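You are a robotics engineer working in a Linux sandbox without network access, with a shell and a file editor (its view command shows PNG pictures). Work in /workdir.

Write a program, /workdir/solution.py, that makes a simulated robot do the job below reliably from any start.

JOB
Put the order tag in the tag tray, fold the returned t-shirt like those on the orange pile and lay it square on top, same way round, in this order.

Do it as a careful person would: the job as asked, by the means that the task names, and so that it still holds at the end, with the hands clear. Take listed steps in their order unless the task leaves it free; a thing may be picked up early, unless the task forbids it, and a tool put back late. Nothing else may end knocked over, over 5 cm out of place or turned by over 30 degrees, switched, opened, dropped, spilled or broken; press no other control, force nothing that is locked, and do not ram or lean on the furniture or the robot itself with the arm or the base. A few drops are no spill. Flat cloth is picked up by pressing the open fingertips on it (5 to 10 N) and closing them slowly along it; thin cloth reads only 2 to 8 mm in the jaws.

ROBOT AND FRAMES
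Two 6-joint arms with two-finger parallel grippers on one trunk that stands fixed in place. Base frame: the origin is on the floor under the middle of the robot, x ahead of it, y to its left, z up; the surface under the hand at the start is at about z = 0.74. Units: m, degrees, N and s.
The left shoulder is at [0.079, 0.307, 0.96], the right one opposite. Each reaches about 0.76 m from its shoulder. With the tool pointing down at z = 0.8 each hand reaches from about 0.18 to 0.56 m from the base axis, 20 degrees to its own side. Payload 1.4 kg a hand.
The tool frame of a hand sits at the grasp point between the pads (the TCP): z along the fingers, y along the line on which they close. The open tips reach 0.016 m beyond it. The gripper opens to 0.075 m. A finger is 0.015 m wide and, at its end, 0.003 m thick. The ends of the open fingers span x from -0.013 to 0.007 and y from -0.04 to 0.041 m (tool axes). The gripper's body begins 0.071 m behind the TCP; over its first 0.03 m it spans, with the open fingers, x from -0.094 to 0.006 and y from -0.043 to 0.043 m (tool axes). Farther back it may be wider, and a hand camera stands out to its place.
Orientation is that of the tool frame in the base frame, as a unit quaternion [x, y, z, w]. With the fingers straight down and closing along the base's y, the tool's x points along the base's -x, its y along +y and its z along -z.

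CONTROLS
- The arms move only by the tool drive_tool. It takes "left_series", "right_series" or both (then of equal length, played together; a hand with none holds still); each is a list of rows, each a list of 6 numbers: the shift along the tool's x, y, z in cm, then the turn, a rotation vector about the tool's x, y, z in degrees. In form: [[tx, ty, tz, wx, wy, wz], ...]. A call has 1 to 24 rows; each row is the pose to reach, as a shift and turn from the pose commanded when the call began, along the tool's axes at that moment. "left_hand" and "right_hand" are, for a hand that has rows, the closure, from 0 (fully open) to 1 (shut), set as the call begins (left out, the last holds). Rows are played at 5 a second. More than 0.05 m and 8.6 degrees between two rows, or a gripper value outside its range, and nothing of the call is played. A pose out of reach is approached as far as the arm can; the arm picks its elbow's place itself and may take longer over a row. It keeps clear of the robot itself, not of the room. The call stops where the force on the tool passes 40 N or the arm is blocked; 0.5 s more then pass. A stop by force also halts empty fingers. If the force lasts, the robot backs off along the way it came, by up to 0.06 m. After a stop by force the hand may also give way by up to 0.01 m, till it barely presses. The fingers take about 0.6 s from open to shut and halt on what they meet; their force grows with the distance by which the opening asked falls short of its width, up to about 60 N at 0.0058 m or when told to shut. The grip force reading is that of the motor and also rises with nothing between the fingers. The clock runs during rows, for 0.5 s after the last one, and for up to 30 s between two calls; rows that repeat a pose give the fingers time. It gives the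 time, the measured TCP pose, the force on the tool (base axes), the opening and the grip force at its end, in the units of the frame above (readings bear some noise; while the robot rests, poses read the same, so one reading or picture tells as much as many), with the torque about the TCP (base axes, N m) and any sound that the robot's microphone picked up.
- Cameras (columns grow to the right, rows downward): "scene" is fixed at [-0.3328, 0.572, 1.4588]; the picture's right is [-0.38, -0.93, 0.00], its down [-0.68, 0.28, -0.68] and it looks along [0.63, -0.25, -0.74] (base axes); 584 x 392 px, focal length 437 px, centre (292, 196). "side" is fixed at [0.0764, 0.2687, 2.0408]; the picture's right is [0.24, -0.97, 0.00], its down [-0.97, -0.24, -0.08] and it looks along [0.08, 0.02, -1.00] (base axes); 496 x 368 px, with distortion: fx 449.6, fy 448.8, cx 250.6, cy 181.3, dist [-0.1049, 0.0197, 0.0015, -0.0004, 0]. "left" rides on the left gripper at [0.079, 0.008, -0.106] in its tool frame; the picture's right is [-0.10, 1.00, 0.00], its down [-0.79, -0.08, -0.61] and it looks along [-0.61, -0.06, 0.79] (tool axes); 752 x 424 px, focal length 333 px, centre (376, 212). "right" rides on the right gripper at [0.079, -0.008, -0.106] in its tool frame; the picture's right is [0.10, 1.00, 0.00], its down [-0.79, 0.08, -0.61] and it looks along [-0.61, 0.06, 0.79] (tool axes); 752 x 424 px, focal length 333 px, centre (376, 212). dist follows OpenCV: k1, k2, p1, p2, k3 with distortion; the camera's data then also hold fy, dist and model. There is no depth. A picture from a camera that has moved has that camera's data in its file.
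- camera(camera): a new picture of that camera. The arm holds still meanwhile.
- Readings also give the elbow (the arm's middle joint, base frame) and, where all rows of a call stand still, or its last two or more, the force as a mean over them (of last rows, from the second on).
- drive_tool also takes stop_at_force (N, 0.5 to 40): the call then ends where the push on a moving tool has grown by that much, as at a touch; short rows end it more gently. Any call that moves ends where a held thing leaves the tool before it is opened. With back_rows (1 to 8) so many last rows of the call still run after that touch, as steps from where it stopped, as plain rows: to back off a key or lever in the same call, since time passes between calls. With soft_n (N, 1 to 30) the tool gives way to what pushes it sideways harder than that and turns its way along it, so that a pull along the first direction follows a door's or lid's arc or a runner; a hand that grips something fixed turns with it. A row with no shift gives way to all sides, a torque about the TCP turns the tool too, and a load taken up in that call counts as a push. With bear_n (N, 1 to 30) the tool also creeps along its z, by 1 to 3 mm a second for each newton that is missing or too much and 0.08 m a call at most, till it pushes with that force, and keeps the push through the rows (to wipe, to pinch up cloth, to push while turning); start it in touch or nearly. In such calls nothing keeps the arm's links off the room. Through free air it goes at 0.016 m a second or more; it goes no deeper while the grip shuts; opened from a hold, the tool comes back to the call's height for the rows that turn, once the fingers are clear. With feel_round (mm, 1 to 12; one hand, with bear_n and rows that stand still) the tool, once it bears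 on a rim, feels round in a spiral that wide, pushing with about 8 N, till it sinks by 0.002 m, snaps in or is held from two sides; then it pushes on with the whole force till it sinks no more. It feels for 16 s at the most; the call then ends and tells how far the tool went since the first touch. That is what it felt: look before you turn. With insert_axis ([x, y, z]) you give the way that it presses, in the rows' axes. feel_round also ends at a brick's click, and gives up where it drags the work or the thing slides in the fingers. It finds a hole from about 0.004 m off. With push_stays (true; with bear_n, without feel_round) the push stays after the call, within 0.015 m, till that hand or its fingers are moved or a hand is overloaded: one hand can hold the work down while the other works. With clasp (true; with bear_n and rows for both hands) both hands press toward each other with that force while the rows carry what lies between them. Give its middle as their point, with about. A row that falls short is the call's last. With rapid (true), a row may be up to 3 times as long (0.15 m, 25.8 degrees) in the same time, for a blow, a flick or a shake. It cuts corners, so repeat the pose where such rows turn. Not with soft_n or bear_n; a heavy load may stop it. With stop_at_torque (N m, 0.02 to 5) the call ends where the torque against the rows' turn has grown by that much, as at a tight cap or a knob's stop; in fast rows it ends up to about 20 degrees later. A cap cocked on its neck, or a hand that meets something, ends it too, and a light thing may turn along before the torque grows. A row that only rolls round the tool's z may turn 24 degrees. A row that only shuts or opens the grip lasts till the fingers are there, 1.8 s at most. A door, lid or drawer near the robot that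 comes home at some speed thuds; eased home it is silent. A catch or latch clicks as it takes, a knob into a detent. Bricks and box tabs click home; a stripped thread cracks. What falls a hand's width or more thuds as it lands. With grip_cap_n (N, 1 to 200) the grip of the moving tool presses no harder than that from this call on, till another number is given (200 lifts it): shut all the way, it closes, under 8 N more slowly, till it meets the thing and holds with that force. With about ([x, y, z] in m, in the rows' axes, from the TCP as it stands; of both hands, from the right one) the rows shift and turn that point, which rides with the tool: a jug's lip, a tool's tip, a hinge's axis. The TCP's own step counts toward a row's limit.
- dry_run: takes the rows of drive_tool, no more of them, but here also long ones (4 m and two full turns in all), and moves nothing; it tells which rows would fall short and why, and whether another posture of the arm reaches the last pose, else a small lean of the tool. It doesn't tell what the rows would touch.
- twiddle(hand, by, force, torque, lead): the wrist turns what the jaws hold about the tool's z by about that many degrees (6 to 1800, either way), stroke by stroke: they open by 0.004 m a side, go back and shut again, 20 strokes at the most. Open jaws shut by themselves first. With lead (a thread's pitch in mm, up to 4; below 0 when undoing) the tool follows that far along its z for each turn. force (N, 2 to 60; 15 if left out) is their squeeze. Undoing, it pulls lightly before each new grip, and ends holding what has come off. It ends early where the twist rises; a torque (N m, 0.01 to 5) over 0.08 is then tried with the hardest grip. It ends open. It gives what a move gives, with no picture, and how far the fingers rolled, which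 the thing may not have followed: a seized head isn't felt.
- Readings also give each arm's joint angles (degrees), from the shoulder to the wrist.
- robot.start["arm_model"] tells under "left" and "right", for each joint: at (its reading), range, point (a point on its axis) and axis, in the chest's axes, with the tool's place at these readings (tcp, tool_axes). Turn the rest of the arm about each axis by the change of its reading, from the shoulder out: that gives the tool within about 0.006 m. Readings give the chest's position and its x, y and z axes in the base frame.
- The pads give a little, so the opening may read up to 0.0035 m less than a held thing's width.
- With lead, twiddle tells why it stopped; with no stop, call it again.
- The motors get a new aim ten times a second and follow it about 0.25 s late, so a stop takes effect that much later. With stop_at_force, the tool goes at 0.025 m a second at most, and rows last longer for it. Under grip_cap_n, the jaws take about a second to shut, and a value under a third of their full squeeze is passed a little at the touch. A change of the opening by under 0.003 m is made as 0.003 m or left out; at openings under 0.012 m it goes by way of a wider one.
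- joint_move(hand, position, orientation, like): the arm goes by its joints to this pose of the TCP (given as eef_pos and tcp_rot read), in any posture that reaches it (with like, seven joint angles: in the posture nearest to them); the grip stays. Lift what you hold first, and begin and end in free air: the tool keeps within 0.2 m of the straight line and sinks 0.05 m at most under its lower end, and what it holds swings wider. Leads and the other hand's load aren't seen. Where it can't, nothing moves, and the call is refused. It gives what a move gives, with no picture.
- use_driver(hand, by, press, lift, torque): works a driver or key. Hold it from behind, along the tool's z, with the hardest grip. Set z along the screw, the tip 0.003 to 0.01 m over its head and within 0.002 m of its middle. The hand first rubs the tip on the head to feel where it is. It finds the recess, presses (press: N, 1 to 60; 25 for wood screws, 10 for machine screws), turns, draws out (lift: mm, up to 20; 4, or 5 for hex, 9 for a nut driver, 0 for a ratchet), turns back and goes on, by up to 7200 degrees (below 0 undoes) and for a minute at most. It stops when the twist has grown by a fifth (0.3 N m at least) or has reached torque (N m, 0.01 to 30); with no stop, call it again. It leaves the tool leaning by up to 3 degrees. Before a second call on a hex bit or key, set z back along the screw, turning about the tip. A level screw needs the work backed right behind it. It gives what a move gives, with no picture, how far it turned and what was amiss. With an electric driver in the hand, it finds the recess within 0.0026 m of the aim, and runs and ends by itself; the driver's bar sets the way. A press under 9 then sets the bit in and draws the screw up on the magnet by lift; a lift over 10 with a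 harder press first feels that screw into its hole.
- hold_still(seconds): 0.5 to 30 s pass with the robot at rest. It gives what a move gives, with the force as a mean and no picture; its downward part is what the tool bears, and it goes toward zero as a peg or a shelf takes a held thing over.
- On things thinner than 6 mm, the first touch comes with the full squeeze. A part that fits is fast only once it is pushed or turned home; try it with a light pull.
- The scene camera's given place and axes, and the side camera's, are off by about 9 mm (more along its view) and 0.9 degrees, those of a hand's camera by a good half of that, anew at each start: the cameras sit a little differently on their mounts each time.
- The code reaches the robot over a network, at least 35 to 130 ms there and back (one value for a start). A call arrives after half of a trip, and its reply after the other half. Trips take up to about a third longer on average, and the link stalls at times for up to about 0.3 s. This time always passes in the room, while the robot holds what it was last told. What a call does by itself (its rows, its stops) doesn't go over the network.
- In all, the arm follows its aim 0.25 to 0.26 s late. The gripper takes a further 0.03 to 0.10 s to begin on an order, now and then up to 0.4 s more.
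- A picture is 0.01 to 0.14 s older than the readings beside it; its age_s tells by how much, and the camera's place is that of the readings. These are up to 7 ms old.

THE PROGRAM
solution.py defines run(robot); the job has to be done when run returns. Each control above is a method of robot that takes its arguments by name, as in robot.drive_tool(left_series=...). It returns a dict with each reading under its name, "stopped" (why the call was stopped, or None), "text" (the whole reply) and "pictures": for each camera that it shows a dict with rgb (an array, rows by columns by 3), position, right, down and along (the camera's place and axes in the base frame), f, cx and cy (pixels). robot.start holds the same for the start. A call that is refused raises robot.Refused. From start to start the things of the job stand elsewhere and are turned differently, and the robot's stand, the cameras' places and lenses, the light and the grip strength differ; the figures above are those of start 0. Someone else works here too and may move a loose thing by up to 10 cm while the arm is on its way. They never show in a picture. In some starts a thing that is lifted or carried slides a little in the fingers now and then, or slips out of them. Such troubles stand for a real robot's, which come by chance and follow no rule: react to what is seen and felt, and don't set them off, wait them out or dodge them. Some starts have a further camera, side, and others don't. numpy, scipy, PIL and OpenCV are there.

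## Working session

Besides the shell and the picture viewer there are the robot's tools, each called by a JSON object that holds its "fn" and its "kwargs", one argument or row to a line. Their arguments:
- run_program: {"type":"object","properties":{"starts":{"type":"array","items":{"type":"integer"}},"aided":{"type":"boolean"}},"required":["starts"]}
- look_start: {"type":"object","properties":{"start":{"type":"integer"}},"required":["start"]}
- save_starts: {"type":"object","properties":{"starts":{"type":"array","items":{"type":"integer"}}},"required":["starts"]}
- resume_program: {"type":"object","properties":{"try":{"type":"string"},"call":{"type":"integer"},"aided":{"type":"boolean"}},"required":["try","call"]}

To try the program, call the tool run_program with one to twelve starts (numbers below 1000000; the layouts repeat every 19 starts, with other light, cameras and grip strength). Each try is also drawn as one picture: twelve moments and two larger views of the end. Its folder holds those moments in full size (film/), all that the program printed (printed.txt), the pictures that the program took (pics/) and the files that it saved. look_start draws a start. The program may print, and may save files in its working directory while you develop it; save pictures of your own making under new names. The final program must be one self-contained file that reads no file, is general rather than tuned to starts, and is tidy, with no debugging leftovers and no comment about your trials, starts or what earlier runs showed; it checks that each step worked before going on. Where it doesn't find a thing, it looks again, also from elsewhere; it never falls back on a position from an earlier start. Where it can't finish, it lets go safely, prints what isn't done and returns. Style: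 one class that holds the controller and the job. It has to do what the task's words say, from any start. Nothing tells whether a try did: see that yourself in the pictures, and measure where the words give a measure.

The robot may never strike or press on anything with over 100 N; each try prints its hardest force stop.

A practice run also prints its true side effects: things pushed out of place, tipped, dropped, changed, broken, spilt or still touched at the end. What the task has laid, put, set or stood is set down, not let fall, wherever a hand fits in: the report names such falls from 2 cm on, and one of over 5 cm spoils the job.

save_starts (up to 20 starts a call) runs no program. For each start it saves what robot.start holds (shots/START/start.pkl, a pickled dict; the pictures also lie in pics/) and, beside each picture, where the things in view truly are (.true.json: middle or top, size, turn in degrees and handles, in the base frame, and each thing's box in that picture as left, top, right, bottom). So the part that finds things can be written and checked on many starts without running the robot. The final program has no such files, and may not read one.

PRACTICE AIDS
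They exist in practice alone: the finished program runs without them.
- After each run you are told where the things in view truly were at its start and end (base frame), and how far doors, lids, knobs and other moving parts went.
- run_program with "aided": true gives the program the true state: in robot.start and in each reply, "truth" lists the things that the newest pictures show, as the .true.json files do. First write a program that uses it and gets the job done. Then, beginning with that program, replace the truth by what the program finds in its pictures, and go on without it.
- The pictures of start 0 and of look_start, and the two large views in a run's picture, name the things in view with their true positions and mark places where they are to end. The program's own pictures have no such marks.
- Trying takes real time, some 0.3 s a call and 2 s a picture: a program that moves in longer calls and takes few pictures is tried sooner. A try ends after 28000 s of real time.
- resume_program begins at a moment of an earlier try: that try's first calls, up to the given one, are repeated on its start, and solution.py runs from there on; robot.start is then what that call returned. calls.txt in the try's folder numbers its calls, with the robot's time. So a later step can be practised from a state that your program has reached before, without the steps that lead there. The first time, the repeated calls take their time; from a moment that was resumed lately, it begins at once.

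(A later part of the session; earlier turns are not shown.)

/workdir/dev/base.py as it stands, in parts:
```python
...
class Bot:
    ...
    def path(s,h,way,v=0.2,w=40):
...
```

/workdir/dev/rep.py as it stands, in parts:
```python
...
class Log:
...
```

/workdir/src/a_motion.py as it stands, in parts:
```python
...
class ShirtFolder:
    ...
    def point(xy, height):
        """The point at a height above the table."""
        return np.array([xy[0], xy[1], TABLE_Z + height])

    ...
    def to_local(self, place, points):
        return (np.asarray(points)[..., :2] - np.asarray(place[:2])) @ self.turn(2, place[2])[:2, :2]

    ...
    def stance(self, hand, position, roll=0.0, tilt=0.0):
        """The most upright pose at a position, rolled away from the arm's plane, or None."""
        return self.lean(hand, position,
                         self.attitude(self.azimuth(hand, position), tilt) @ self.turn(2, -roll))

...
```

```bash
cd /workdir; cat src/b_seeing.py
```

```text
    # -------------------------------------------------------------------- seeing

    @staticmethod
    def classify(rgb):
        """What each pixel shows, going by its hue against the table's, and its redness."""
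        image = cv2.GaussianBlur(rgb.astype(np.float32), (0, 0), 1.0) + 4
        red, blue = np.log(image[..., 0] / image[..., 1]), np.log(image[..., 2] / image[..., 1])
        teal = (red < -0.14) & (np.abs(blue) < 0.15) & (image[..., 1] > 50)
        table_red, table_blue, table_green = (
            [np.median(channel[teal]) for channel in (red, blue, image[..., 1])] if teal.sum() > 500
            else (-0.23, -0.02, 110))
        red, blue = red - table_red - 0.23, blue - table_blue - 0.02
        labels = np.full(red.shape, OTHER, np.uint8)
        labels[(red < -0.125) & (np.abs(blue) < 0.2) & (image[..., 1] > 30)] = TABLE
        labels[(blue > 0.15) & (red < 0)] = TRAY
        labels[(red > 0.09) & (blue < -0.1)] = CLOTH
        bright = image[..., 1] > 1.08 * table_green
        labels[(red > 0) & (red < 0.24) & (blue < -0.1) & bright] = PRINT
        labels[(blue < -0.33) & (red > -0.15) & (red < 0.16) & (image[..., 1] > 0.85 * table_green)] = TAG
        return labels, red

    def shoot(self, camera):
        """A new picture with what is needed to place its camera."""
        picture = self.call('camera', camera=camera)['pictures'][camera]
        labels, red = self.classify(picture['rgb'])
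        return {'camera': camera, 'labels': labels, 'red': red, 'rgb': picture['rgb'],
                'focal': np.array([picture['f'], picture.get('fy') or picture['f']]),
                'centre': np.array([picture['cx'], picture['cy']]), 'dist': picture.get('dist'),
                'position': np.array(picture['position']),
                'axes': np.array([picture['right'], picture['down'], picture['along']]),
                'tool': self.read_pose(camera) if camera in HANDS else None}

    def eye(self, view, errors=None):
        """The true position and axes of a picture's camera."""
        errors = self.errors[view['camera']] if errors is None else errors
        turn = Rotation.from_rotvec(errors[:3], degrees=True).as_matrix()
        if view['tool'] is None:
            return view['position'] + errors[3:6], view['axes'] @ turn.T
        read, read_axes = view['tool']
        position, axes = self.chain(view['camera'], self.joints_for(view['camera'], read, read_axes) + errors[6:])[2]
        return (position + axes @ (read_axes.T @ (view['position'] - read) + errors[3:6]),
                view['axes'] @ (axes @ turn @ read_axes.T).T)

    def pixels_of(self, view, points):
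        """Where points appear in a picture; far outside it if they lie behind the camera."""
        position, axes = self.eye(view)
        local = (np.asarray(points) - position) @ axes.T
        flat = local[..., :2] / np.maximum(local[..., 2:], 1e-3)
        if view['dist'] is not None:
            k1, k2, p1, p2, k3 = view['dist']
            x, y = flat[..., 0], flat[..., 1]
            square = np.minimum(x * x + y * y, 1.5)
            gain = 1 + square * (k1 + square * (k2 + square * k3))
            flat = np.stack([x * gain + 2 * p1 * x * y + p2 * (square + 2 * x * x),
                             y * gain + p1 * (square + 2 * y * y) + 2 * p2 * x * y], -1)
        return np.clip(flat * view['focal'] + view['centre'], -5000, 5000)

    @staticmethod
    def rays_of(view, pixels):
        """Pixels as undistorted rays in the camera's axes."""
        flat = (np.asarray(pixels, float).reshape(-1, 2) - view['centre']) / view['focal']
        if view['dist'] is not None and len(flat):
            flat = cv2.undistortPoints(flat[:, None], np.eye(3), np.array(view['dist'], float))[:, 0]
        return np.c_[flat, np.ones(len(flat))]

    def on_plane(self, view, rays, height):
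        """Where rays meet the level plane at a height above the table."""
        position, axes = self.eye(view)
        rays = rays @ axes
        return position[:2] + rays[:, :2] * (TABLE_Z + height - position[2]) / np.minimum(rays[:, 2:], -0.02)

    def sample(self, view, image, grid, height, border=0):
        """An image of a view, read at a grid of places in a level plane."""
        pixels = self.pixels_of(view, np.dstack([grid, np.full(grid.shape[:2], TABLE_Z + height)])).astype(np.float32)
        mode = cv2.INTER_NEAREST if image.dtype == np.uint8 else cv2.INTER_LINEAR
        return cv2.remap(image, pixels, None, mode, borderValue=border)

    @staticmethod
    def grid(low, high, step):
        return np.dstack(np.meshgrid(np.arange(low[0], high[0], step), np.arange(low[1], high[1], step), indexing='ij'))

    @staticmethod
    def morph(mask, operation, size):
        kernel = cv2.getStructuringElement(cv2.MORPH_ELLIPSE, (size, size))
        return cv2.morphologyEx(mask.astype(np.uint8), operation, kernel) > 0

    @staticmethod
    def outlines(mask):
        contours = cv2.findContours(mask.astype(np.uint8), cv2.RETR_EXTERNAL, cv2.CHAIN_APPROX_NONE)[0]
        return [contour[:, 0] for contour in contours]

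    @staticmethod
    def thinned(points, count):
        return points[::max(1, int(np.ceil(len(points) / count)))]

    def solid(self, thing, place):
        """Points round the foot and the top of a thing that stands at a place."""
        (length, width, height), radius = SIZES[thing], CORNER_RADIUS[thing]
        rim = self.direction(np.arange(15, 360, 30)).T
        rim = self.to_base(place, np.sign(rim) * (np.array([length, width]) / 2 - radius) + 1.035 * radius * rim)
        return np.vstack([np.c_[rim, np.full(len(rim), TABLE_Z + rise)] for rise in (0, height)])

    def blobs(self, view, thing):
        """Patches of a thing's colour on the table: their middles, areas and edges against the table."""
        labels = view['labels']
        mask = (labels == CLOTH) | (labels == PRINT) if thing == 'pile' else labels == COLOUR[thing]
        backdrop = (labels == TABLE) | ((labels == TRAY) & (thing == 'tag'))
        backdrop = self.morph(self.morph(backdrop, cv2.MORPH_OPEN, 3), cv2.MORPH_DILATE, 9)
        backdrop[:3], backdrop[-3:], backdrop[:, :3], backdrop[:, -3:] = False, False, False, False
        found = []
        for outline in self.outlines(self.morph(mask, cv2.MORPH_CLOSE, 5)):
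            edge = outline[backdrop[outline[:, 1], outline[:, 0]]]
            if len(edge) < max(15, 0.25 * len(outline)):
                continue
            plan = self.on_plane(view, self.rays_of(view, outline), SIZES[thing][2] / 2)
            middle = (plan.min(axis=0) + plan.max(axis=0)) / 2
            area = cv2.contourArea(cv2.convexHull(plan.astype(np.float32))) / np.prod(SIZES[thing][:2])
            if self.outside(self.table, middle) < 0.02 and 0.25 < area < 4:
                found.append({'middle': middle, 'whole': len(edge) / len(outline), 'plan': plan,
                              'rays': self.rays_of(view, self.thinned(edge, 50)),
                              'sun': self.sun_in(view, outline, SIZES[thing][2]) if thing == 'pile' else None})
        return found

    def sun_in(self, view, outline, height):
        """The ray to the print's disc, if it shows whole within an outline."""
        for patch in self.outlines(self.morph(view['labels'] == PRINT, cv2.MORPH_OPEN, 3)):
            if len(patch) < 12 or cv2.pointPolygonTest(outline, patch.mean(axis=0), False) < 0:
                continue
            rays = self.rays_of(view, patch)
            plan = self.on_plane(view, rays, height).astype(np.float32)
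            area, radius = cv2.contourArea(plan), cv2.minEnclosingCircle(plan * 1000)[1] / 1000
            if 0.02 < radius < 0.034 and area > 0.66 * np.pi * radius ** 2:
                return rays.mean(axis=0)
        return None

    def shape_misfit(self, view, eye, thing, place, blob):
        """How many pixels a patch's edge, and the print in it, lie from where a thing at a place has them."""
        local = (self.solid(thing, place) - eye[0]) @ eye[1].T
        flat = local[:, :2] / np.maximum(local[:, 2:], 0.02)
        hull = flat[cv2.convexHull(flat.astype(np.float32), returnPoints=False)[:, 0]]
        normals = (np.roll(hull, -1, axis=0) - hull) @ [[0, -1], [1, 0]]
        normals /= np.linalg.norm(normals, axis=1, keepdims=True) + 1e-12
        misses = (blob['rays'][:, :2] @ normals.T - (hull * normals).sum(axis=1)).max(axis=1) * view['focal'][0] + 0.5
        if blob['sun'] is None:
            return misses
        sun = eye[1] @ (self.point(self.to_base(place, PILE_SUN), SIZES[thing][2]) - eye[0])
        return np.r_[misses, np.tile((blob['sun'][:2] - sun[:2] / max(sun[2], 0.02)) * view['focal'], 20)]

    def table_rim(self, view):
        """Rays along the borders of the table's colour that no thing of the job makes."""
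        labels = view['labels']
        keep = ~self.morph(self.morph((labels == TRAY) | (labels == TAG) | (view['red'] > 0.3), cv2.MORPH_OPEN, 3),
                           cv2.MORPH_DILATE, 15)
        keep[:4], keep[-4:], keep[:, :4], keep[:, -4:] = False, False, False, False
        rim = [outline for outline in self.outlines(self.morph(labels == TABLE, cv2.MORPH_OPEN, 5)) if len(outline) > 150]
        rim = np.vstack(rim + [np.zeros((0, 2), int)])
        rays = self.rays_of(view, rim[keep[rim[:, 1], rim[:, 0]]])
        return self.thinned(rays[np.abs(self.rim_misfit(view, self.eye(view), self.table, rays)) < 30], 150)

    def rim_misfit(self, view, eye, table, rays):
        """How many pixels the rays pass from the nearest edge of the table."""
        corners = self.to_base(table, np.array([[1, 1], [1, -1], [-1, -1], [-1, 1]]) * np.array(table[3:5]) / 2)
        corners = (np.c_[corners, np.full(4, TABLE_Z)] - eye[0]) @ eye[1].T
        lines = np.cross(corners, np.roll(corners, -1, axis=0))
        misses = rays @ (lines / np.linalg.norm(lines[:, :2], axis=1, keepdims=True)).T * view['focal'][0] + 0.5
        return misses[np.arange(len(rays)), np.abs(misses).argmin(axis=1)]

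    @staticmethod
    def adjust(start, spread, terms, scales):
        """Robust least squares. Terms are (indices, function of those values, weight); spread is the prior's."""
        values = np.array(start, float)
        for scale in scales:
            normal, slope = np.diag(spread ** -2.0), (values - start) / spread ** 2
            for indices, misfit, weight in terms:
                residual = misfit(values[indices])
                nudges = np.diag(1e-3 * spread[indices])
                jacobian = np.stack([(misfit(values[indices] + nudge) - residual) / nudge.sum() for nudge in nudges], 1)
                jacobian[np.abs(jacobian * spread[indices]).max(axis=1) > 1000] = 0
                weights = weight / (1 + (residual / scale) ** 2) ** 2
                normal[np.ix_(indices, indices)] += jacobian.T @ (weights[:, None] * jacobian)
                slope[indices] += jacobian.T @ (weights * residual)
            values -= np.linalg.solve(normal, slope)
        return values

    def find_table(self, views):
        """The rectangle that holds the most of the table's colour and the least else."""
        grid = self.grid((-0.6, -1.3), (1.4, 1.3), 0.01)
        seen = np.array([self.sample(view, view['labels'], grid, 0, 255) for view in views])
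        score = np.clip((seen == TABLE).sum(axis=0) - 0.6 * (seen == OTHER).sum(axis=0), -1, 1)
        points, score = grid[score != 0], score[score != 0]
        best = (0, None)
        for turn in np.arange(-45.0, 45.0):
            cells = np.round(self.to_local((0, 0, turn), points) * 100).astype(int) + 200
            limits = np.array([[0, 400], [0, 400]])
            for axis in (0, 1, 0, 1):
                within = (cells[:, 1 - axis] >= limits[1 - axis, 0]) & (cells[:, 1 - axis] <= limits[1 - axis, 1])
                gains = score[within] if limits.max() < 400 else np.maximum(score[within], 0) - 0.1
                total = np.cumsum(np.bincount(cells[within, axis], gains, 400))
                end = (total - np.minimum.accumulate(total)).argmax()
                limits[axis] = end - total[end::-1].argmin() + 1, end
            gain = total[end] - total[:end + 1].min()
            if gain > best[0]:
                best = gain, (*self.to_base((0, 0, turn), limits.mean(axis=1) / 100 - 2), turn,
                              *(np.diff(limits)[:, 0] + 1) / 100)
        if best[0] < 1000:
            raise RuntimeError('the table is not to be seen')
        self.table = np.array(best[1])

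    def sightings(self, views, thing, near):
        """For each view that shows it, the patch of a thing that is near a place."""
        found = []
        for view in views:
            blobs = [blob for blob in self.blobs(view, thing) if np.linalg.norm(blob['middle'] - near[:2]) < 0.09]
            if blobs:
                found.append((view, max(blobs, key=lambda blob: len(blob['plan']))))
        return found

    def locate(self, views, thing, tolerance=1.5):
        """Find a thing where its shape best explains the pictures; whether it was found."""
        middles = []
        for blob in sorted((blob for view in views for blob in self.blobs(view, thing)), key=lambda blob: -blob['whole']):
            if all(np.linalg.norm(blob['middle'] - middle) > 0.07 for middle in middles):
                middles.append(blob['middle'])
        best = (15, None)
        for middle in middles[:4]:
            terms = [(np.arange(3), lambda place, view=view, eye=self.eye(view), blob=blob:
                      self.shape_misfit(view, eye, thing, place, blob), 1.0)
                     for view, blob in self.sightings(views, thing, middle)]
            for turn in range(0, 360 if thing == 'pile' else 180, 45):
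                place = self.adjust([*middle, turn], np.array([0.05, 0.05, 60]), terms,
                                    np.geomspace(40, 2 * tolerance, 9))
                support = sum((1 / (1 + (misfit(place) / tolerance) ** 2)).sum() for _, misfit, _ in terms)
                if support > best[0]:
                    best = support, place
        if best[1] is not None:
            self.places[thing] = best[1]
        return best[1] is not None

    def calibrate(self, views):
        """Fit the joints' offsets, the cameras' mounts, the table and the things to all pictures at once."""
        names = [*self.errors, *self.places, 'table']
        blocks = [*(np.zeros(12) for _ in self.errors), *self.places.values(), self.table]
        spreads = ([[0.5] * 3 + [0.005] * 3 + [2.0] * 6 if name in HANDS else [0.9] * 3 + [0.01] * 3 + [1.0] * 6
                    for name in self.errors] + [[0.04, 0.04, 20]] * len(self.places) + [[0.04, 0.04, 4, 0.06, 0.06]])
        index = dict(zip(names, np.split(np.arange(sum(map(len, blocks))), np.cumsum([len(b) for b in blocks]))))
        terms = []
        for view in views:
            rays = self.table_rim(view)
            if len(rays):
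                terms.append((np.r_[index[view['camera']], index['table']], lambda values, view=view, rays=rays:
                              self.rim_misfit(view, self.eye(view, values[:12]), values[12:], rays), 0.03))
        for thing, place in self.places.items():
            for view, blob in self.sightings(views, thing, place):
                terms.append((np.r_[index[view['camera']], index[thing]],
                              lambda values, view=view, thing=thing, blob=blob: self.shape_misfit(
                                  view, self.eye(view, values[:12]), thing, values[12:], blob),
                              0.03 if thing == 'pile' else 0.08))
        values = self.adjust(np.concatenate(blocks), np.concatenate(spreads), terms, np.geomspace(40, 2.5, 14))
        self.errors = {name: values[index[name]] for name in self.errors}
        self.places = {thing: values[index[thing]] for thing in self.places}
        self.table = values[index['table']]

    def lookout(self, hand, target, swing=0.0, distance=0.3, height=0.3, roll=0.0):
        """A pose from which a hand's camera sees a place on the table past the fingers."""
        radius = np.clip(self.radius(hand, target) - distance, 0.17, 0.4)
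        limits = (-62, 115) if hand == 'left' else (-115, 62)
        return self.raised(hand, np.clip(self.azimuth(hand, target) + swing, *limits), radius, height, roll)

    def peek(self, hand, pose):
        self.travel(hand, pose, 0.18, opening=0.0)
        return self.shoot(hand)

    def survey(self):
        """Look all round, find the table, the tray, the tag and the pile, and calibrate on them."""
        self.move({hand: [self.rest_pose(hand)] for hand in HANDS}, opening=0.0)
        views = [self.shoot(camera) for camera in (*self.fixed_cameras, *HANDS)]
        for hand, side in zip(HANDS, (1, -1)):
            views += [self.peek(hand, self.raised(hand, side * azimuth, 0.2, 0.3)) for azimuth in (70, 5, -45)]
            self.rest([hand])
        self.find_table(views)
        for thing in SIZES:
            self.locate(views, thing, 8)
        for hand in HANDS:
            targets = sorted([place[:2] for place in self.places.values()] + [np.array(self.table[:2])],
                             key=lambda target: self.azimuth(hand, target))
            for target, roll in zip(targets, itertools.cycle((35, -35))):
                if self.radius(hand, target) < 0.85:
                    views.append(self.peek(hand, self.lookout(hand, target, -roll / 2, 0.08, 0.19, roll)))
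                    views.append(self.peek(hand, self.lookout(hand, target, roll / 4, 0.25, 0.36, -roll / 2)))
            self.rest([hand])
        for tolerance in (8, 2):
            for thing in SIZES:
                self.locate(views, thing, tolerance)
            self.calibrate(views)
        return views
```

```bash
cd /workdir; cat src/c_tag.py; cat dev/rep.py; cat dev/seq.py; cat dev/fake.py; cat dev/sub.py; ls runs; ls runs/013_start14
```

```text
    def nearer_hand(self, place):
        return min(HANDS, key=lambda hand: self.radius(hand, place[:2]))

    def look_for(self, thing):
        """Find a thing afresh: where it was last seen, else all round."""
        if thing in self.places:
            place = self.places[thing]
            hand = self.nearer_hand(place)
            views = [self.peek(hand, self.lookout(hand, place, swing, 0.14, 0.26, -2 * swing)) for swing in (-10, 10)]
            if self.locate(views, thing):
                return
        views = []
        for hand, side in zip(HANDS, (1, -1)):
            views += [self.peek(hand, self.raised(hand, side * azimuth, radius, 0.3))
                      for azimuth, radius in ((-50, 0.2), (-20, 0.33), (10, 0.2), (40, 0.33), (80, 0.2))]
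            self.rest([hand])
        if not self.locate(views + [self.shoot(camera) for camera in self.fixed_cameras], thing):
            raise RuntimeError(f'the {thing} is not to be seen')

    # ------------------------------------------------------------------- the tag

    def grip_width(self, hand):
        return self.reading[hand + '_grip_width']

    def correct(self, hand, pose):
        """A pose shifted to make up for how far the hand now trails its command."""
        miss = self.aimed(hand)[0] - self.actual(hand)[0]
        return pose[0] + np.clip(miss, -0.008, 0.008), pose[1]

    def tag_grasp(self, hands):
        """The hand and pose that take the tag most squarely, across its width if possible."""
        tag, options = self.places['tag'], []
        for hand, quarter in itertools.product(hands, range(4)):
            heading = tag[2] + 90 * quarter
            pose = self.level_stance(hand, self.point(tag, 0.02), [heading])
            if pose is None:
                continue
            fingers = tag[:2] + np.outer([-0.042, 0.042], self.direction(heading + 90))
            cramped = max(0, 0.012 - min(self.outside(box, fingers).min() for box in self.obstacles()))
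            cost = (self.angle_between(pose[1], self.attitude(heading)) + 40 * (quarter % 2) + 5000 * cramped
                    + 0.1 * abs(self.wrap(heading - self.azimuth(hand, tag)))
                    + 500 * max(0, self.radius(hand, self.places['tray'][:2]) - 0.55))
            options.append((cost, hand, pose))
        if not options:
            raise RuntimeError('the tag is out of reach')
        return min(options, key=lambda option: option[0])[1:]

    def pick_tag(self):
        """The hand that now holds the tag, or None."""
        hand = self.tag_grasp(HANDS)[0]
        for _ in range(4):
            before = self.places['tag']
            position, axes = self.tag_grasp([hand])[1]
            self.travel(hand, self.lean(hand, position + 0.06 * UP, axes), 0.1, FULL_OPENING, 0.235)
            if not self.locate([self.shoot(hand)], 'tag'):
                return None
            after = self.places['tag']
            if np.linalg.norm(after[:2] - before[:2]) < 0.012 and abs(self.wrap(after[2] - before[2], 180)) < 8:
                break
        position = self.point(self.places['tag'], 0.02)
        self.move({hand: [(position + 0.035 * UP, axes)]}, 0.1)
        if self.move({hand: [self.correct(hand, (position, axes))]}, 0.08):
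            self.set_jaws([hand], 0.0, grip_cap_n=25)
        self.holding[hand] = 0.03 < self.grip_width(hand) < 0.068
        if self.holding[hand]:
            return hand
        self.set_jaws([hand], FULL_OPENING)
        return None

    def tray_stance(self, hand, grasp):
        """A pose that sets the tag down in the tray, leaning as nearly as possible as in the grasp."""
        tray, options = self.places['tray'], []
        inward = -self.direction(self.azimuth(hand, tray))
        for shift, turn in itertools.product((0.0, 0.018), range(-90, 91, 15)):
            axes = self.turn(2, self.azimuth(hand, tray) + turn - self.bearing(grasp[:, 1]) + 90) @ grasp
            pose = self.lean(hand, self.point(tray[:2] + shift * inward, 0.026), axes)
            if pose is not None:
                lean = self.angle_between(axes, pose[1])
                options.append((lean + 100 * shift + 0.02 * abs(turn),
                                (pose[0] + 0.02 * np.sin(np.radians(lean)) * UP, pose[1])))
        if not options:
            raise RuntimeError('the tray is out of reach')
        return min(options, key=lambda option: option[0])[1]

    def carry_tag(self, hand):
        grasp, width = self.aimed(hand)[1], self.grip_width(hand)
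        for _ in range(4):
            before = self.places['tray']
            position, axes = self.tray_stance(hand, grasp)
            above = self.lean(hand, self.point(position, 0.075), axes)
            if not self.move({hand: self.way_over(hand, above, 0.075)}, 0.15) or self.grip_width(hand) < 0.02:
                break
            if not self.locate([self.shoot(camera) for camera in (hand, *self.fixed_cameras)], 'tray'):
                self.places['tray'] = before
            if np.linalg.norm(self.places['tray'][:2] - before[:2]) < 0.015:
                self.move({hand: [self.correct(hand, (position, axes))]}, 0.08)
                break
        self.holding[hand] = False
        self.set_jaws([hand], min(FULL_OPENING, width + 0.014))
        position, axes = self.aimed(hand)
        self.move({hand: [self.lean(hand, self.point(position, 0.1), axes)]}, 0.15)

    def put_tag_in_tray(self):
        for _ in range(6):
            self.look_for('tray')
            self.look_for('tag')
            if self.outside(self.box_of('tray'), self.places['tag']) < -0.02:
                return
            hand = self.pick_tag()
            if hand:
                self.carry_tag(hand)
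                self.places['tag'] = self.places['tray']
        raise RuntimeError('the tag is not in the tray')
"""offline access to a logged try"""
import sys; sys.path.insert(0,'/workdir/dev')
from fake import *
import glob
np.set_printoptions(precision=3,suppress=True,linewidth=200)
M=module()
def entries(d):
    out=[]
    with open(d+'/log.pkl','rb') as f:
        while True:
            try: out.append(pickle.load(f))
            except EOFError: return out
class One:
    def __init__(s,start): s.start=start
    def camera(s,camera): return s.next
class Log:
    def __init__(s,d,state=None):
        s.E=entries(d); st=dict(s.E[0][3]); st['pictures']=dict.fromkeys(s.E[0][4]); s.rob=One(st); s.b=M.ShirtFolder(s.rob)
        s.states=[(e[0],e[2],e[3]) for e in s.E if e[1]=='state']; s.shots=[e[0] for e in s.E if e[1]=='camera']; s.by={e[0]:e for e in s.E if e[1] not in('state','start','data')}
        s.data=[(e[0],e[2],e[3]) for e in s.E if e[1]=='data']
        s.truth={}
        for e in s.by.values():
            for t in e[3].get('truth') or []:
                if not(t['name'].startswith('folded') and t['centre'][2]<0.785): s.truth.setdefault(t['name'],t)
        if state is not None: s.use(state)
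    def use(s,i):
        for k,v in s.states[i][2].items():
            if k!='truth': setattr(s.b,k,v)
    def view(s,n):
        s.b.reading=[x[3] for k,x in s.by.items() if k<n and 'left_eef_pos' in x[3]][-1]
        e=s.by[n]; c=e[2]['camera']; r=dict(e[3]); p=dict(r['pictures'][c]); p['rgb']=cv2.imdecode(p['rgb'],1)[:,:,::-1].copy(); r['pictures']={c:p}; s.rob.next=r
        v=s.b.shoot(c); v['n']=n; v['truth']=r.get('truth'); return v
    def views(s,a=0,b=1e9): return [s.view(n) for n in s.shots if a<=n<=b]
PAL=np.array([[60,60,60],[130,130,60],[255,60,0],[0,110,255],[0,255,255],[200,230,255]],'u1')
def tile(T,cols):
    h=max(t.shape[0] for t in T); w=max(t.shape[1] for t in T); T=[np.pad(t,((0,h-t.shape[0]),(0,w-t.shape[1]),(0,0))) for t in T]
    while len(T)%cols: T.append(0*T[0])
    return np.vstack([np.hstack(T[i:i+cols]) for i in range(0,len(T),cols)])
def save(T,cols,scale=1,name='m'):
    im=tile(T,cols); cv2.imwrite(f'/workdir/tmp/{name}.png',cv2.resize(im,None,fx=scale,fy=scale,interpolation=cv2.INTER_AREA))
"""seq.py run [starts]: one row per try of the charted shirt at each look"""
from rep import *
def panel(L,d,pins=(),res=0.0022,size=0.72,centre=None):
    b=L.b; c=(d['outline'].min(0)+d['outline'].max(0))/2 if centre is None else np.array(centre); G=b.grid(c-size/2,c+size/2,res)[::-1,::-1]; A=0; W=1e-6
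    for n in d['views']:
        v=L.view(n); lab=b.sample(v,cv2.erode((v['labels']!=0).astype('u1')|cv2.dilate((v['labels']==3).astype('u1'),np.ones((5,5))),np.ones((3,3))),G,d.get('h',.005))
        e=b.eye(v)[0]; D=np.linalg.norm(G-e[:2],axis=2); h=e[2]-.74; w=lab*(v['focal'][0]*h/(D*D+h*h)/1000)**6*(h*h/(D*D+h*h))**2
        A=A+w[...,None]*b.sample(v,v['rgb'],G,d.get('h',.005))[:,:,::-1]; W=W+w
    im=A/W[...,None]; im=np.ascontiguousarray(np.clip(im*190/np.percentile(im[...,2],97),0,255).astype('u1'))
    px=lambda p:(int((c[1]+size/2-p[1])/res),int((c[0]+size/2-p[0])/res))
    for k,col in(('outline',(255,255,255)),('model',(0,255,0))):
        if d.get(k) is not None and (k!='outline' or OUT): cv2.polylines(im,[np.array([px(p) for p in d[k]])],True,col,1)
    t=d['truth']
    if t:
        for k,p in enumerate(t['own_corners']+[t['neck']]): cv2.circle(im,px(p),2,(255,0,255),-1); cv2.putText(im,'0123n'[k],px(p),0,.5,(0,255,255))
    for h,p in pins: cv2.drawMarker(im,px(p),(255,0,0) if h=='left' else (0,0,255),1,10,2)
    cv2.putText(im,f"{L.name} #{d['views'][-1]} {t.get('lies_open','')} {np.round(c,2)} {d.get('tag','')}",(2,12),0,.42,(255,255,255)); return im
OUT=os.environ.get('OUT')
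def panels(d,**k):
    L=Log(d,-1); L.name=d.split('start')[-1]; T=[]
    for i,(n,tag,x) in enumerate(L.data):
        if tag!='shirt': continue
        pins=[]
        for m,t,y in L.data[i+1:]:
            if t=='shirt': break
            if t=='pinch': pins+=list(y.items())
        T.append(lambda x=x,pins=pins:panel(L,x,pins,**k))
    return T
if __name__=='__main__':
    ds=[f'/workdir/runs/{sys.argv[1]}_start{s}' for s in sys.argv[2].split(',')] if len(sys.argv)>2 and sys.argv[2]!='-' else sorted(glob.glob(f'/workdir/runs/{sys.argv[1]}_start*'))
    sl=eval('slice(%s)'%sys.argv[3]) if len(sys.argv)>3 else slice(None)
    res=float(sys.argv[4]) if len(sys.argv)>4 else 0.0022; size=float(sys.argv[5]) if len(sys.argv)>5 else 0.7
    R=[[f() for f in panels(d,res=res,size=size)[sl]] for d in ds]; R=[r for r in R if r]; cols=int(1920/R[0][0].shape[1]); n=max(map(len,R))
    n=min(cols,n) if n*2>cols else n
    T=[t for r in R for t in r+[0*r[0]]*(-len(r)%n)]; save(T,min(len(T),cols//n*n))
"""kinematic stand-in for the robot, to check that the code runs"""
import sys,pickle,numpy as np,importlib.util,os,cv2
from scipy.spatial.transform import Rotation as Rot
def module():
    spec=importlib.util.spec_from_file_location('sol','/workdir/solution.py'); m=importlib.util.module_from_spec(spec); spec.loader.exec_module(m); return m
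class Fake:
    class Refused(Exception): pass
    def __init__(s,start): s.start=start; s.r=dict(start); s.t=0
    def drive_tool(s,**k):
        for h in('left','right'):
            if h+'_series' in k:
                rows=np.array(k[h+'_series']); assert 1<=len(rows)<=24
                f=3 if k.get('rapid') else 1; A=np.vstack([np.zeros(6),rows])
                assert np.linalg.norm(np.diff(A[:,:3],axis=0),axis=1).max()<=5*f
                R=Rot.from_rotvec(A[:,3:],degrees=True); assert np.degrees((R[:-1].inv()*R[1:]).magnitude()).max()<=8.6*f
                R0=Rot.from_quat(s.r[h+'_tcp_rot']); s.r[h+'_eef_pos']=np.array(s.r[h+'_eef_pos'])+R0.apply(rows[-1,:3]/100); s.r[h+'_tcp_rot']=(R0*R[-1]).as_quat(); n=len(rows)
        s.r['time_s']+=n/5+.5; s.r['stopped']=None; return dict(s.r)
    def camera(s,camera): return dict(s.r,pictures={camera:s.start['pictures'][camera]})
if __name__=='__main__':
    m=module(); os.chdir('/workdir/tmp')
    for n in sys.argv[1:]:
        m.run(Fake(pickle.load(open(f'/workdir/shots/{n}/start.pkl','rb')))); print(open('trace.txt').read())
def sub(f,a,b,n=1):
    f='/workdir/src/'+f; s=open(f).read(); assert a in s,(f,a); open(f,'w').write(s.replace(a,b) if n==0 else s.replace(a,b,n))
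002_start4
003_start10
003_start16
003_start4
004_start16
005_start16
006_start16
007_start16
008_start16
009_start16
010_start16
011_start16
012_start0
012_start1
012_start10
012_start11
012_start14
012_start16
012_start2
012_start3
012_start5
012_start6
012_start7
012_start8
013_start1
013_start14
013_start16
013_start2
013_start3
013_start5
013_start7
013_start8
calls.txt
film
film.png
log.pkl
pics
printed.txt
solution.py
trace.txt
```

View /workdir/start0/pics/000_side.png

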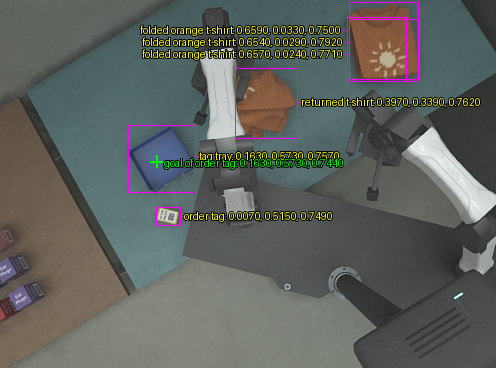

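```bash
cd /workdir; export OMP_NUM_THREADS=1; cat runs/013_start14/trace.txt | cut -c1-150; cd dev; python seq.py 013 14,5,8,2 -1,None 0.0009 0.6; cd ..; python - <<'E'
import sys; sys.path.insert(0,'dev')
from rep import *
L=Log('runs/013_start14',-1)
for n,t,x in L.data:
    if t=='shirt': print(n,x['truth'])
print(L.truth['folded orange t-shirt'])
E
```

```text
[49] t=54/69 survey
[77] t=93/97 tag done
[89] t=106/107 shirt area 0.031 open 0.22
[89] t=106/107 tips [0, 2, 3] 6
[89] t=106/107 line right
[94] t=114/127 pinch right [ 0.491 -0.041] miss [ 2. -3.  1.] tilt 8 w 0.002 F [0.7, 0.6, 5.2]
[110] t=139/205 shirt area 0.037 open 0.26
[110] t=139/205 tips [0, 1, 2, 3] 5
[110] t=139/205 spread (0, 1)
[116] t=153/290 pinch left [0.384 0.056] miss [-1.  0. -1.] tilt 0 w 0.003 F [-0.1, -0.8, 8.4]
[116] t=153/290 pinch right [ 0.271 -0.203] miss [-3.  3. -1.] tilt 0 w 0.004 F [-1.7, 1.7, 7.9]
[121] t=161/366 taut 0.374
[138] t=185/454 shirt area 0.092 open 0.61
[138] t=185/455 tips [0, 1, 2, 3] 4
[138] t=185/455 spread (2, 3)
[144] t=196/491 pinch left [0.27  0.149] miss [-2. -1.  0.] tilt 0 w 0.002 F [0.9, -1.8, 10.3]
[144] t=196/491 pinch right [ 0.25  -0.255] miss [-5.  1.  3.] tilt 14 w 0.004 F [1.1, 1.0, 6.0]
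[148] t=203/538 taut 0.453
[165] t=228/633 shirt area 0.101 open 0.67
[165] t=228/633 tips [0, 1, 2, 3] 4
[165] t=228/633 spread (0, 1)
[171] t=243/680 pinch left [0.515 0.038] miss [-2. -6. -4.] tilt 14 w 0.004 F [-0.5, -0.5, 7.8]
[171] t=243/680 pinch right [ 0.508 -0.241] miss [-2.  5. -5.] tilt 0 w 0.004 F [-0.5, 1.4, 7.1]
[174] t=249/713 taut 0.292
[191] t=273/792 shirt area 0.132 open 0.86
[191] t=273/792 tips [0, 1, 2, 3] 8
[191] t=273/792 end
89 {'name': 'returned t-shirt', 'centre': [0.52, -0.15, 0.762], 'corners': [[0.409, -0.135, 0.755], [0.496, -0.242, 0.756], [0.631, -0.151, 0.75], [0.5, -0.023, 0.745]], 'top_z': 0.805, 'own_corners': [[0.465, -0.158, 0.743], [0.525, -0.146, 0.742], [0.533, -0.219, 0.741], [0.51, -0.027, 0.741]], 'lies_open': 0.22, 'neck': [0.574, -0.13, 0.742]}
110 {'name': 'returned t-shirt', 'centre': [0.342, -0.067, 0.762], 'corners': [[0.253, -0.21, 0.743], [0.347, -0.23, 0.758], [0.379, 0.131, 0.743], [0.322, 0.116, 0.751]], 'top_z': 0.8, 'own_corners': [[0.278, -0.152, 0.742], [0.35, 0.037, 0.742], [0.367, 0.129, 0.752], [0.33, -0.209, 0.77]], 'lies_open': 0.26, 'neck': [0.327, -0.011, 0.756]}
138 {'name': 'returned t-shirt', 'centre': [0.326, -0.064, 0.748], 'corners': [[0.253, 0.155, 0.749], [0.235, -0.266, 0.747], [0.499, -0.2, 0.748], [0.487, 0.096, 0.762]], 'top_z': 0.775, 'own_corners': [[0.5, -0.188, 0.746], [0.484, 0.094, 0.751], [0.288, 0.159, 0.742], [0.295, -0.231, 0.762]], 'lies_open': 0.61, 'neck': [0.336, -0.074, 0.742]}
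165 {'name': 'returned t-shirt', 'centre': [0.343, -0.1, 0.748], 'corners': [[0.25, 0.149, 0.749], [0.247, -0.296, 0.75], [0.526, -0.26, 0.759], [0.542, 0.049, 0.75]], 'top_z': 0.778, 'own_corners': [[0.522, -0.26, 0.748], [0.542, 0.049, 0.75], [0.257, 0.14, 0.741], [0.302, -0.269, 0.769]], 'lies_open': 0.67, 'neck': [0.333, -0.082, 0.742]}
191 {'name': 'returned t-shirt', 'centre': [0.421, -0.068, 0.744], 'corners': [[0.243, -0.225, 0.747], [0.529, -0.306, 0.745], [0.531, 0.164, 0.75], [0.245, 0.094, 0.746]], 'top_z': 0.774, 'own_corners': [[0.262, -0.213, 0.76], [0.27, 0.083, 0.751], [0.536, 0.156, 0.753], [0.538, -0.298, 0.745]], 'lies_open': 0.86, 'neck': [0.617, -0.061, 0.742]}
{'name': 'folded orange t-shirt', 'centre': [0.431, -0.463, 0.792], 'size': [0.189, 0.229, 0.021], 'yaw': -66.0, 'tilt': 0, 'foot_top_z': [0.782, 0.802]}
```

View /workdir/tmp/m.png

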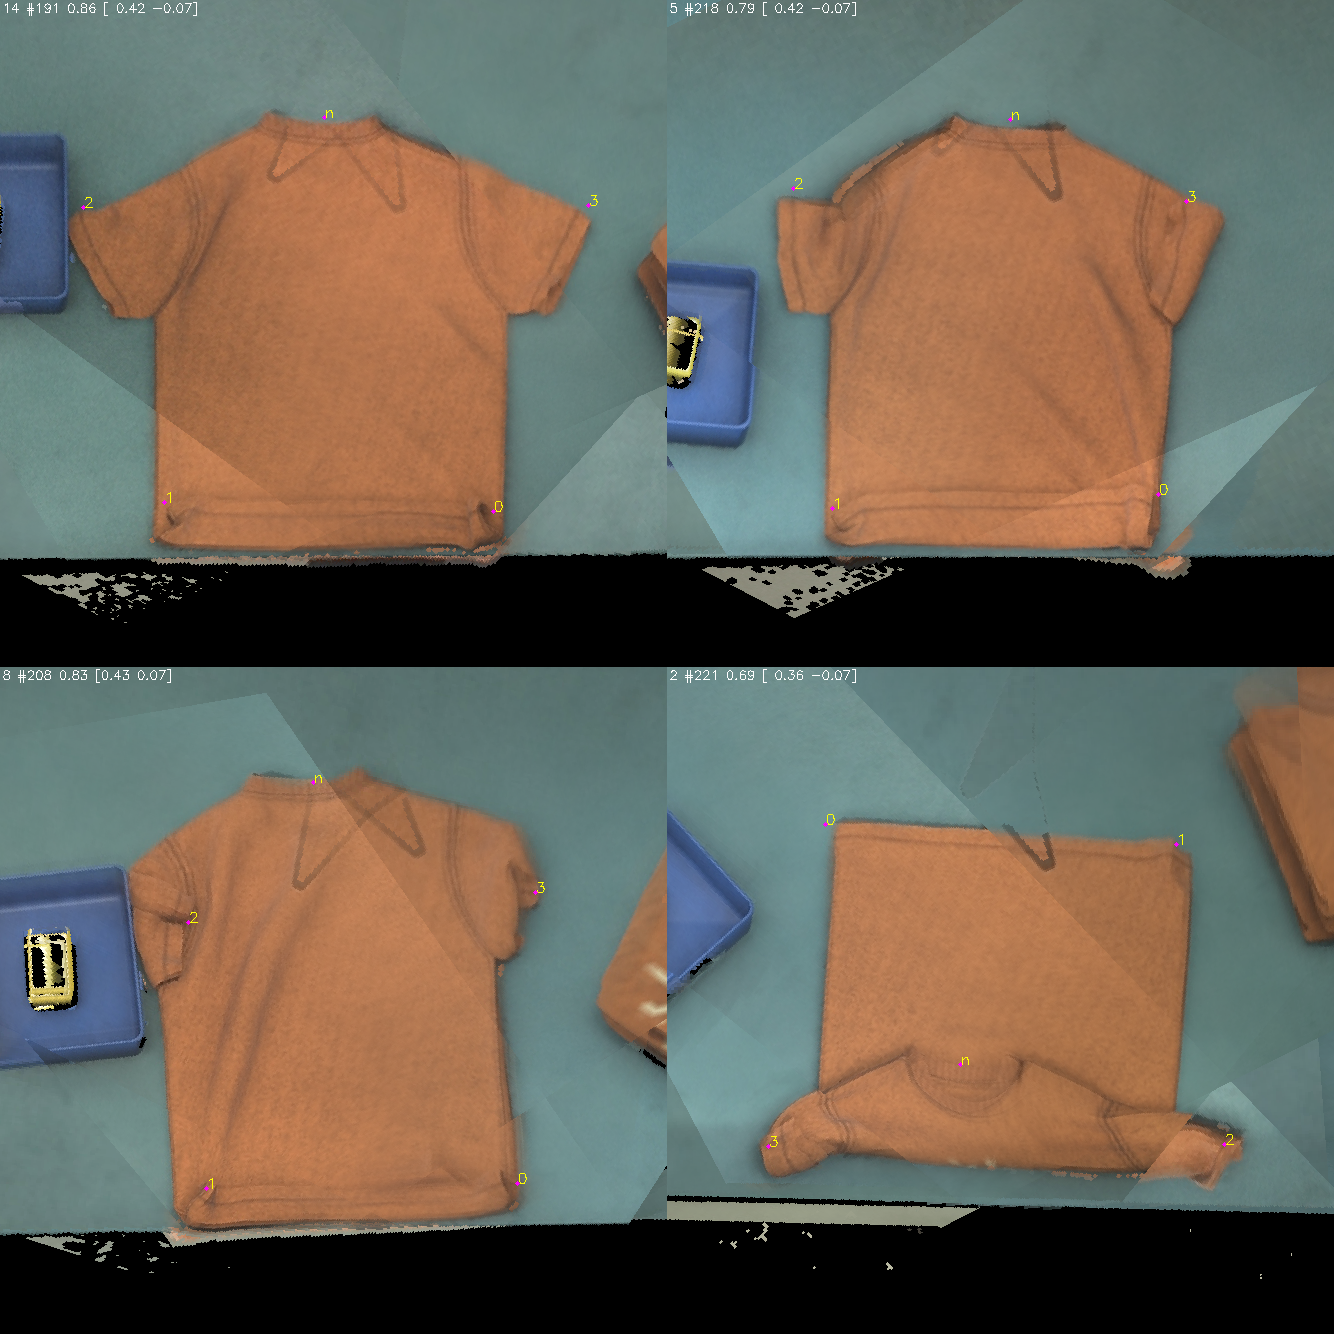

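```bash
cd /workdir; export OMP_NUM_THREADS=1; cat runs/013_start14/calls.txt | sed -n 168,182p | cut -c1-120; python - <<'E'
import sys; sys.path.insert(0,'dev')
from rep import *
L=Log('runs/013_start14',-1); b=L.b
print(b.table,b.places)
for h in (0.0,0.02,0.07,0.15,0.28,0.35,0.42,0.5):
    print(h,[max(r for r in np.arange(0.4,0.8,0.005) if b.stance('left',b.point((0.06+r,0.3),h),roll)) for roll in (0,45,90)])
for h in (0.012,0.03,0.1,0.2,0.42):
    print('near',h,[min(x for x in np.arange(0.1,0.4,0.005) if b.stance('left',b.point((x,0.15),h),roll)) for roll in (0,45,90,-45,-90)])
for s in (0,1,2,3,5,6,7,8,10,11,14,16):
    L=Log(f'runs/012_start{s}',-1); b=L.b; t=b.table
    print(s,t,'near edge at',round(b.to_local((0,0,t[2]),t[:2])[0]-t[3]/2,3),b.places['tray'],b.places['pile'])
E
```

```text
168 235.1 s drive_tool
169 235.9 s drive_tool
170 237.2 s drive_tool
171 242.8 s drive_tool
172 246.7 s drive_tool
173 247.5 s drive_tool
174 248.7 s drive_tool
175 250.9 s drive_tool
176 256.4 s drive_tool
177 258.0 s drive_tool
178 259.1 s drive_tool
179 260.3 s drive_tool
180 262.3 s drive_tool
181 262.4 s camera
182 264.1 s drive_tool
[ 0.564 -0.141  0.345  0.685  1.301] {'tray': array([ 0.511,  0.247, 90.395]), 'tag': array([ 0.519,  0.253, -3.331]), 'pile': array([ 0.417, -0.462, 21.03 ])}
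0.0 [np.float64(0.5700000000000002), np.float64(0.6050000000000002), np.float64(0.6100000000000002)]
0.02 [np.float64(0.6100000000000002), np.float64(0.6950000000000003), np.float64(0.6900000000000003)]
0.07 [np.float64(0.7300000000000003), np.float64(0.7450000000000003), np.float64(0.7400000000000003)]
0.15 [np.float64(0.7650000000000003), np.float64(0.7600000000000003), np.float64(0.7600000000000003)]
0.28 [np.float64(0.7650000000000003), np.float64(0.7600000000000003), np.float64(0.7600000000000003)]
0.35 [np.float64(0.7550000000000003), np.float64(0.7500000000000003), np.float64(0.7500000000000003)]
0.42 [np.float64(0.7400000000000003), np.float64(0.7350000000000003), np.float64(0.7350000000000003)]
0.5 [np.float64(0.7100000000000003), np.float64(0.7100000000000003), np.float64(0.7050000000000003)]
near 0.012 [np.float64(0.1950000000000001), np.float64(0.2200000000000001), np.float64(0.2100000000000001), np.float64(0.2200000000000001), np.float64(0.22500000000000012)]
near 0.03 [np.float64(0.1950000000000001), np.float64(0.2200000000000001), np.float64(0.2100000000000001), np.float64(0.2200000000000001), np.float64(0.22500000000000012)]
near 0.1 [np.float64(0.13500000000000004), np.float64(0.14500000000000005), np.float64(0.14500000000000005), np.float64(0.19000000000000009), np.float64(0.2000000000000001)]
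near 0.2 [np.float64(0.1), np.float64(0.1), np.float64(0.1), np.float64(0.1), np.float64(0.1)]
near 0.42 [np.float64(0.1), np.float64(0.1), np.float64(0.12500000000000003), np.float64(0.1), np.float64(0.12500000000000003)]
0 [  0.47    0.343 -45.      1.27    0.7  ] near edge at -0.545 [  0.17    0.571 135.851] [ 0.652  0.025 16.455]
1 [  0.422  -0.476 -43.253   0.709   1.323] near edge at 0.279 [  0.613  -0.124 -24.375] [  0.177  -0.623 161.995]
2 [ 0.519 -0.111 -1.52   0.688  1.305] near edge at 0.178 [  0.432   0.26  131.892] [  0.534  -0.42  110.068]
3 [ 0.616 -0.214 -1.03   0.699  1.313] near edge at 0.27 [ 0.569  0.182 89.53 ] [ 0.51  -0.658 64.971]
5 [ 0.561 -0.247 -0.058  0.684  1.3  ] near edge at 0.219 [ 0.396  0.227 -5.324] [ 0.474 -0.573 74.957]
6 [  0.408  -0.558 -44.892   0.706   1.333] near edge at 0.33 [ 0.623 -0.14  46.051] [ 0.068 -0.718 32.139]
7 [  0.514   0.359 -44.      1.39    0.76 ] near edge at -0.575 [  0.167   0.593 135.799] [ 0.434  0.266 71.002]
8 [ 0.572 -0.038  0.967  0.685  1.305] near edge at 0.229 [0.451 0.322 6.147] [ 0.439 -0.313 63.551]
10 [ 0.573 -0.066 -1.926  0.688  1.305] near edge at 0.23 [ 0.534  0.33  88.277] [  0.55   -0.361 115.296]
11 [ 0.567 -0.268 -1.624  0.697  1.312] near edge at 0.226 [ 0.524  0.128 88.922] [ 0.475 -0.66  61.026]
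14 [ 0.563 -0.139  0.536  0.684  1.3  ] near edge at 0.22 [ 0.509  0.249 90.901] [ 0.419 -0.471 25.64 ]
16 [ 0.566 -0.162 -1.614  0.691  1.308] near edge at 0.225 [ 0.524  0.231 88.614] [  0.449  -0.533 109.194]
```

```bash
cd /workdir; export OMP_NUM_THREADS=1; python - <<'E'
import sys; sys.path.insert(0,'dev')
from rep import *
L=Log('runs/013_start14',-1); b=L.b
prev=None
for n in range(174,180):
    e=L.by[n]; k=e[2]
    rows=np.array(k['left_series']); p,A=L.by[n-1][4]['left']
    print(n,e[3]['time_s'],len(rows),np.array(e[3]['left_eef_pos']),np.array(e[3]['right_eef_pos']),e[3]['left_grip_width'])
    if n in(176,177): print(np.array([p+A@r[:3]/100-[0,0,.74] for r in rows])[:,[0,2]].T)
E
ls runs/013_start14/film
```

```text
174 248.7 1 [0.45  0.054 1.285] [ 0.454 -0.25   1.275] 0.0043
175 250.9 6 [0.453 0.044 1.285] [ 0.453 -0.239  1.274] 0.004
176 256.4 24 [0.364 0.066 0.884] [ 0.358 -0.205  0.88 ] 0.004
[[0.499 0.543 0.587 0.631 0.676 0.72  0.721 0.722 0.703 0.685 0.666 0.647 0.628 0.609 0.59  0.571 0.545 0.52  0.494 0.468 0.441 0.415 0.389 0.362]
 [0.543 0.539 0.535 0.531 0.527 0.523 0.505 0.488 0.471 0.454 0.436 0.419 0.401 0.383 0.365 0.347 0.322 0.297 0.273 0.247 0.221 0.196 0.17  0.144]]
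177 258.0 4 [0.258 0.062 0.766] [ 0.255 -0.205  0.765] 0.004
[[0.336 0.309 0.283 0.256]
 [0.118 0.088 0.057 0.027]]
178 259.1 1 [0.256 0.069 0.767] [ 0.253 -0.21   0.766] 0.04
179 260.3 2 [0.254 0.073 0.837] [ 0.252 -0.212  0.834] 0.04
00_0s.png
01_16s.png
02_41s.png
03_65s.png
04_81s.png
05_100s.png
06_119s.png
07_139s.png
08_179s.png
09_211s.png
10_256s.png
11_273s.png
```

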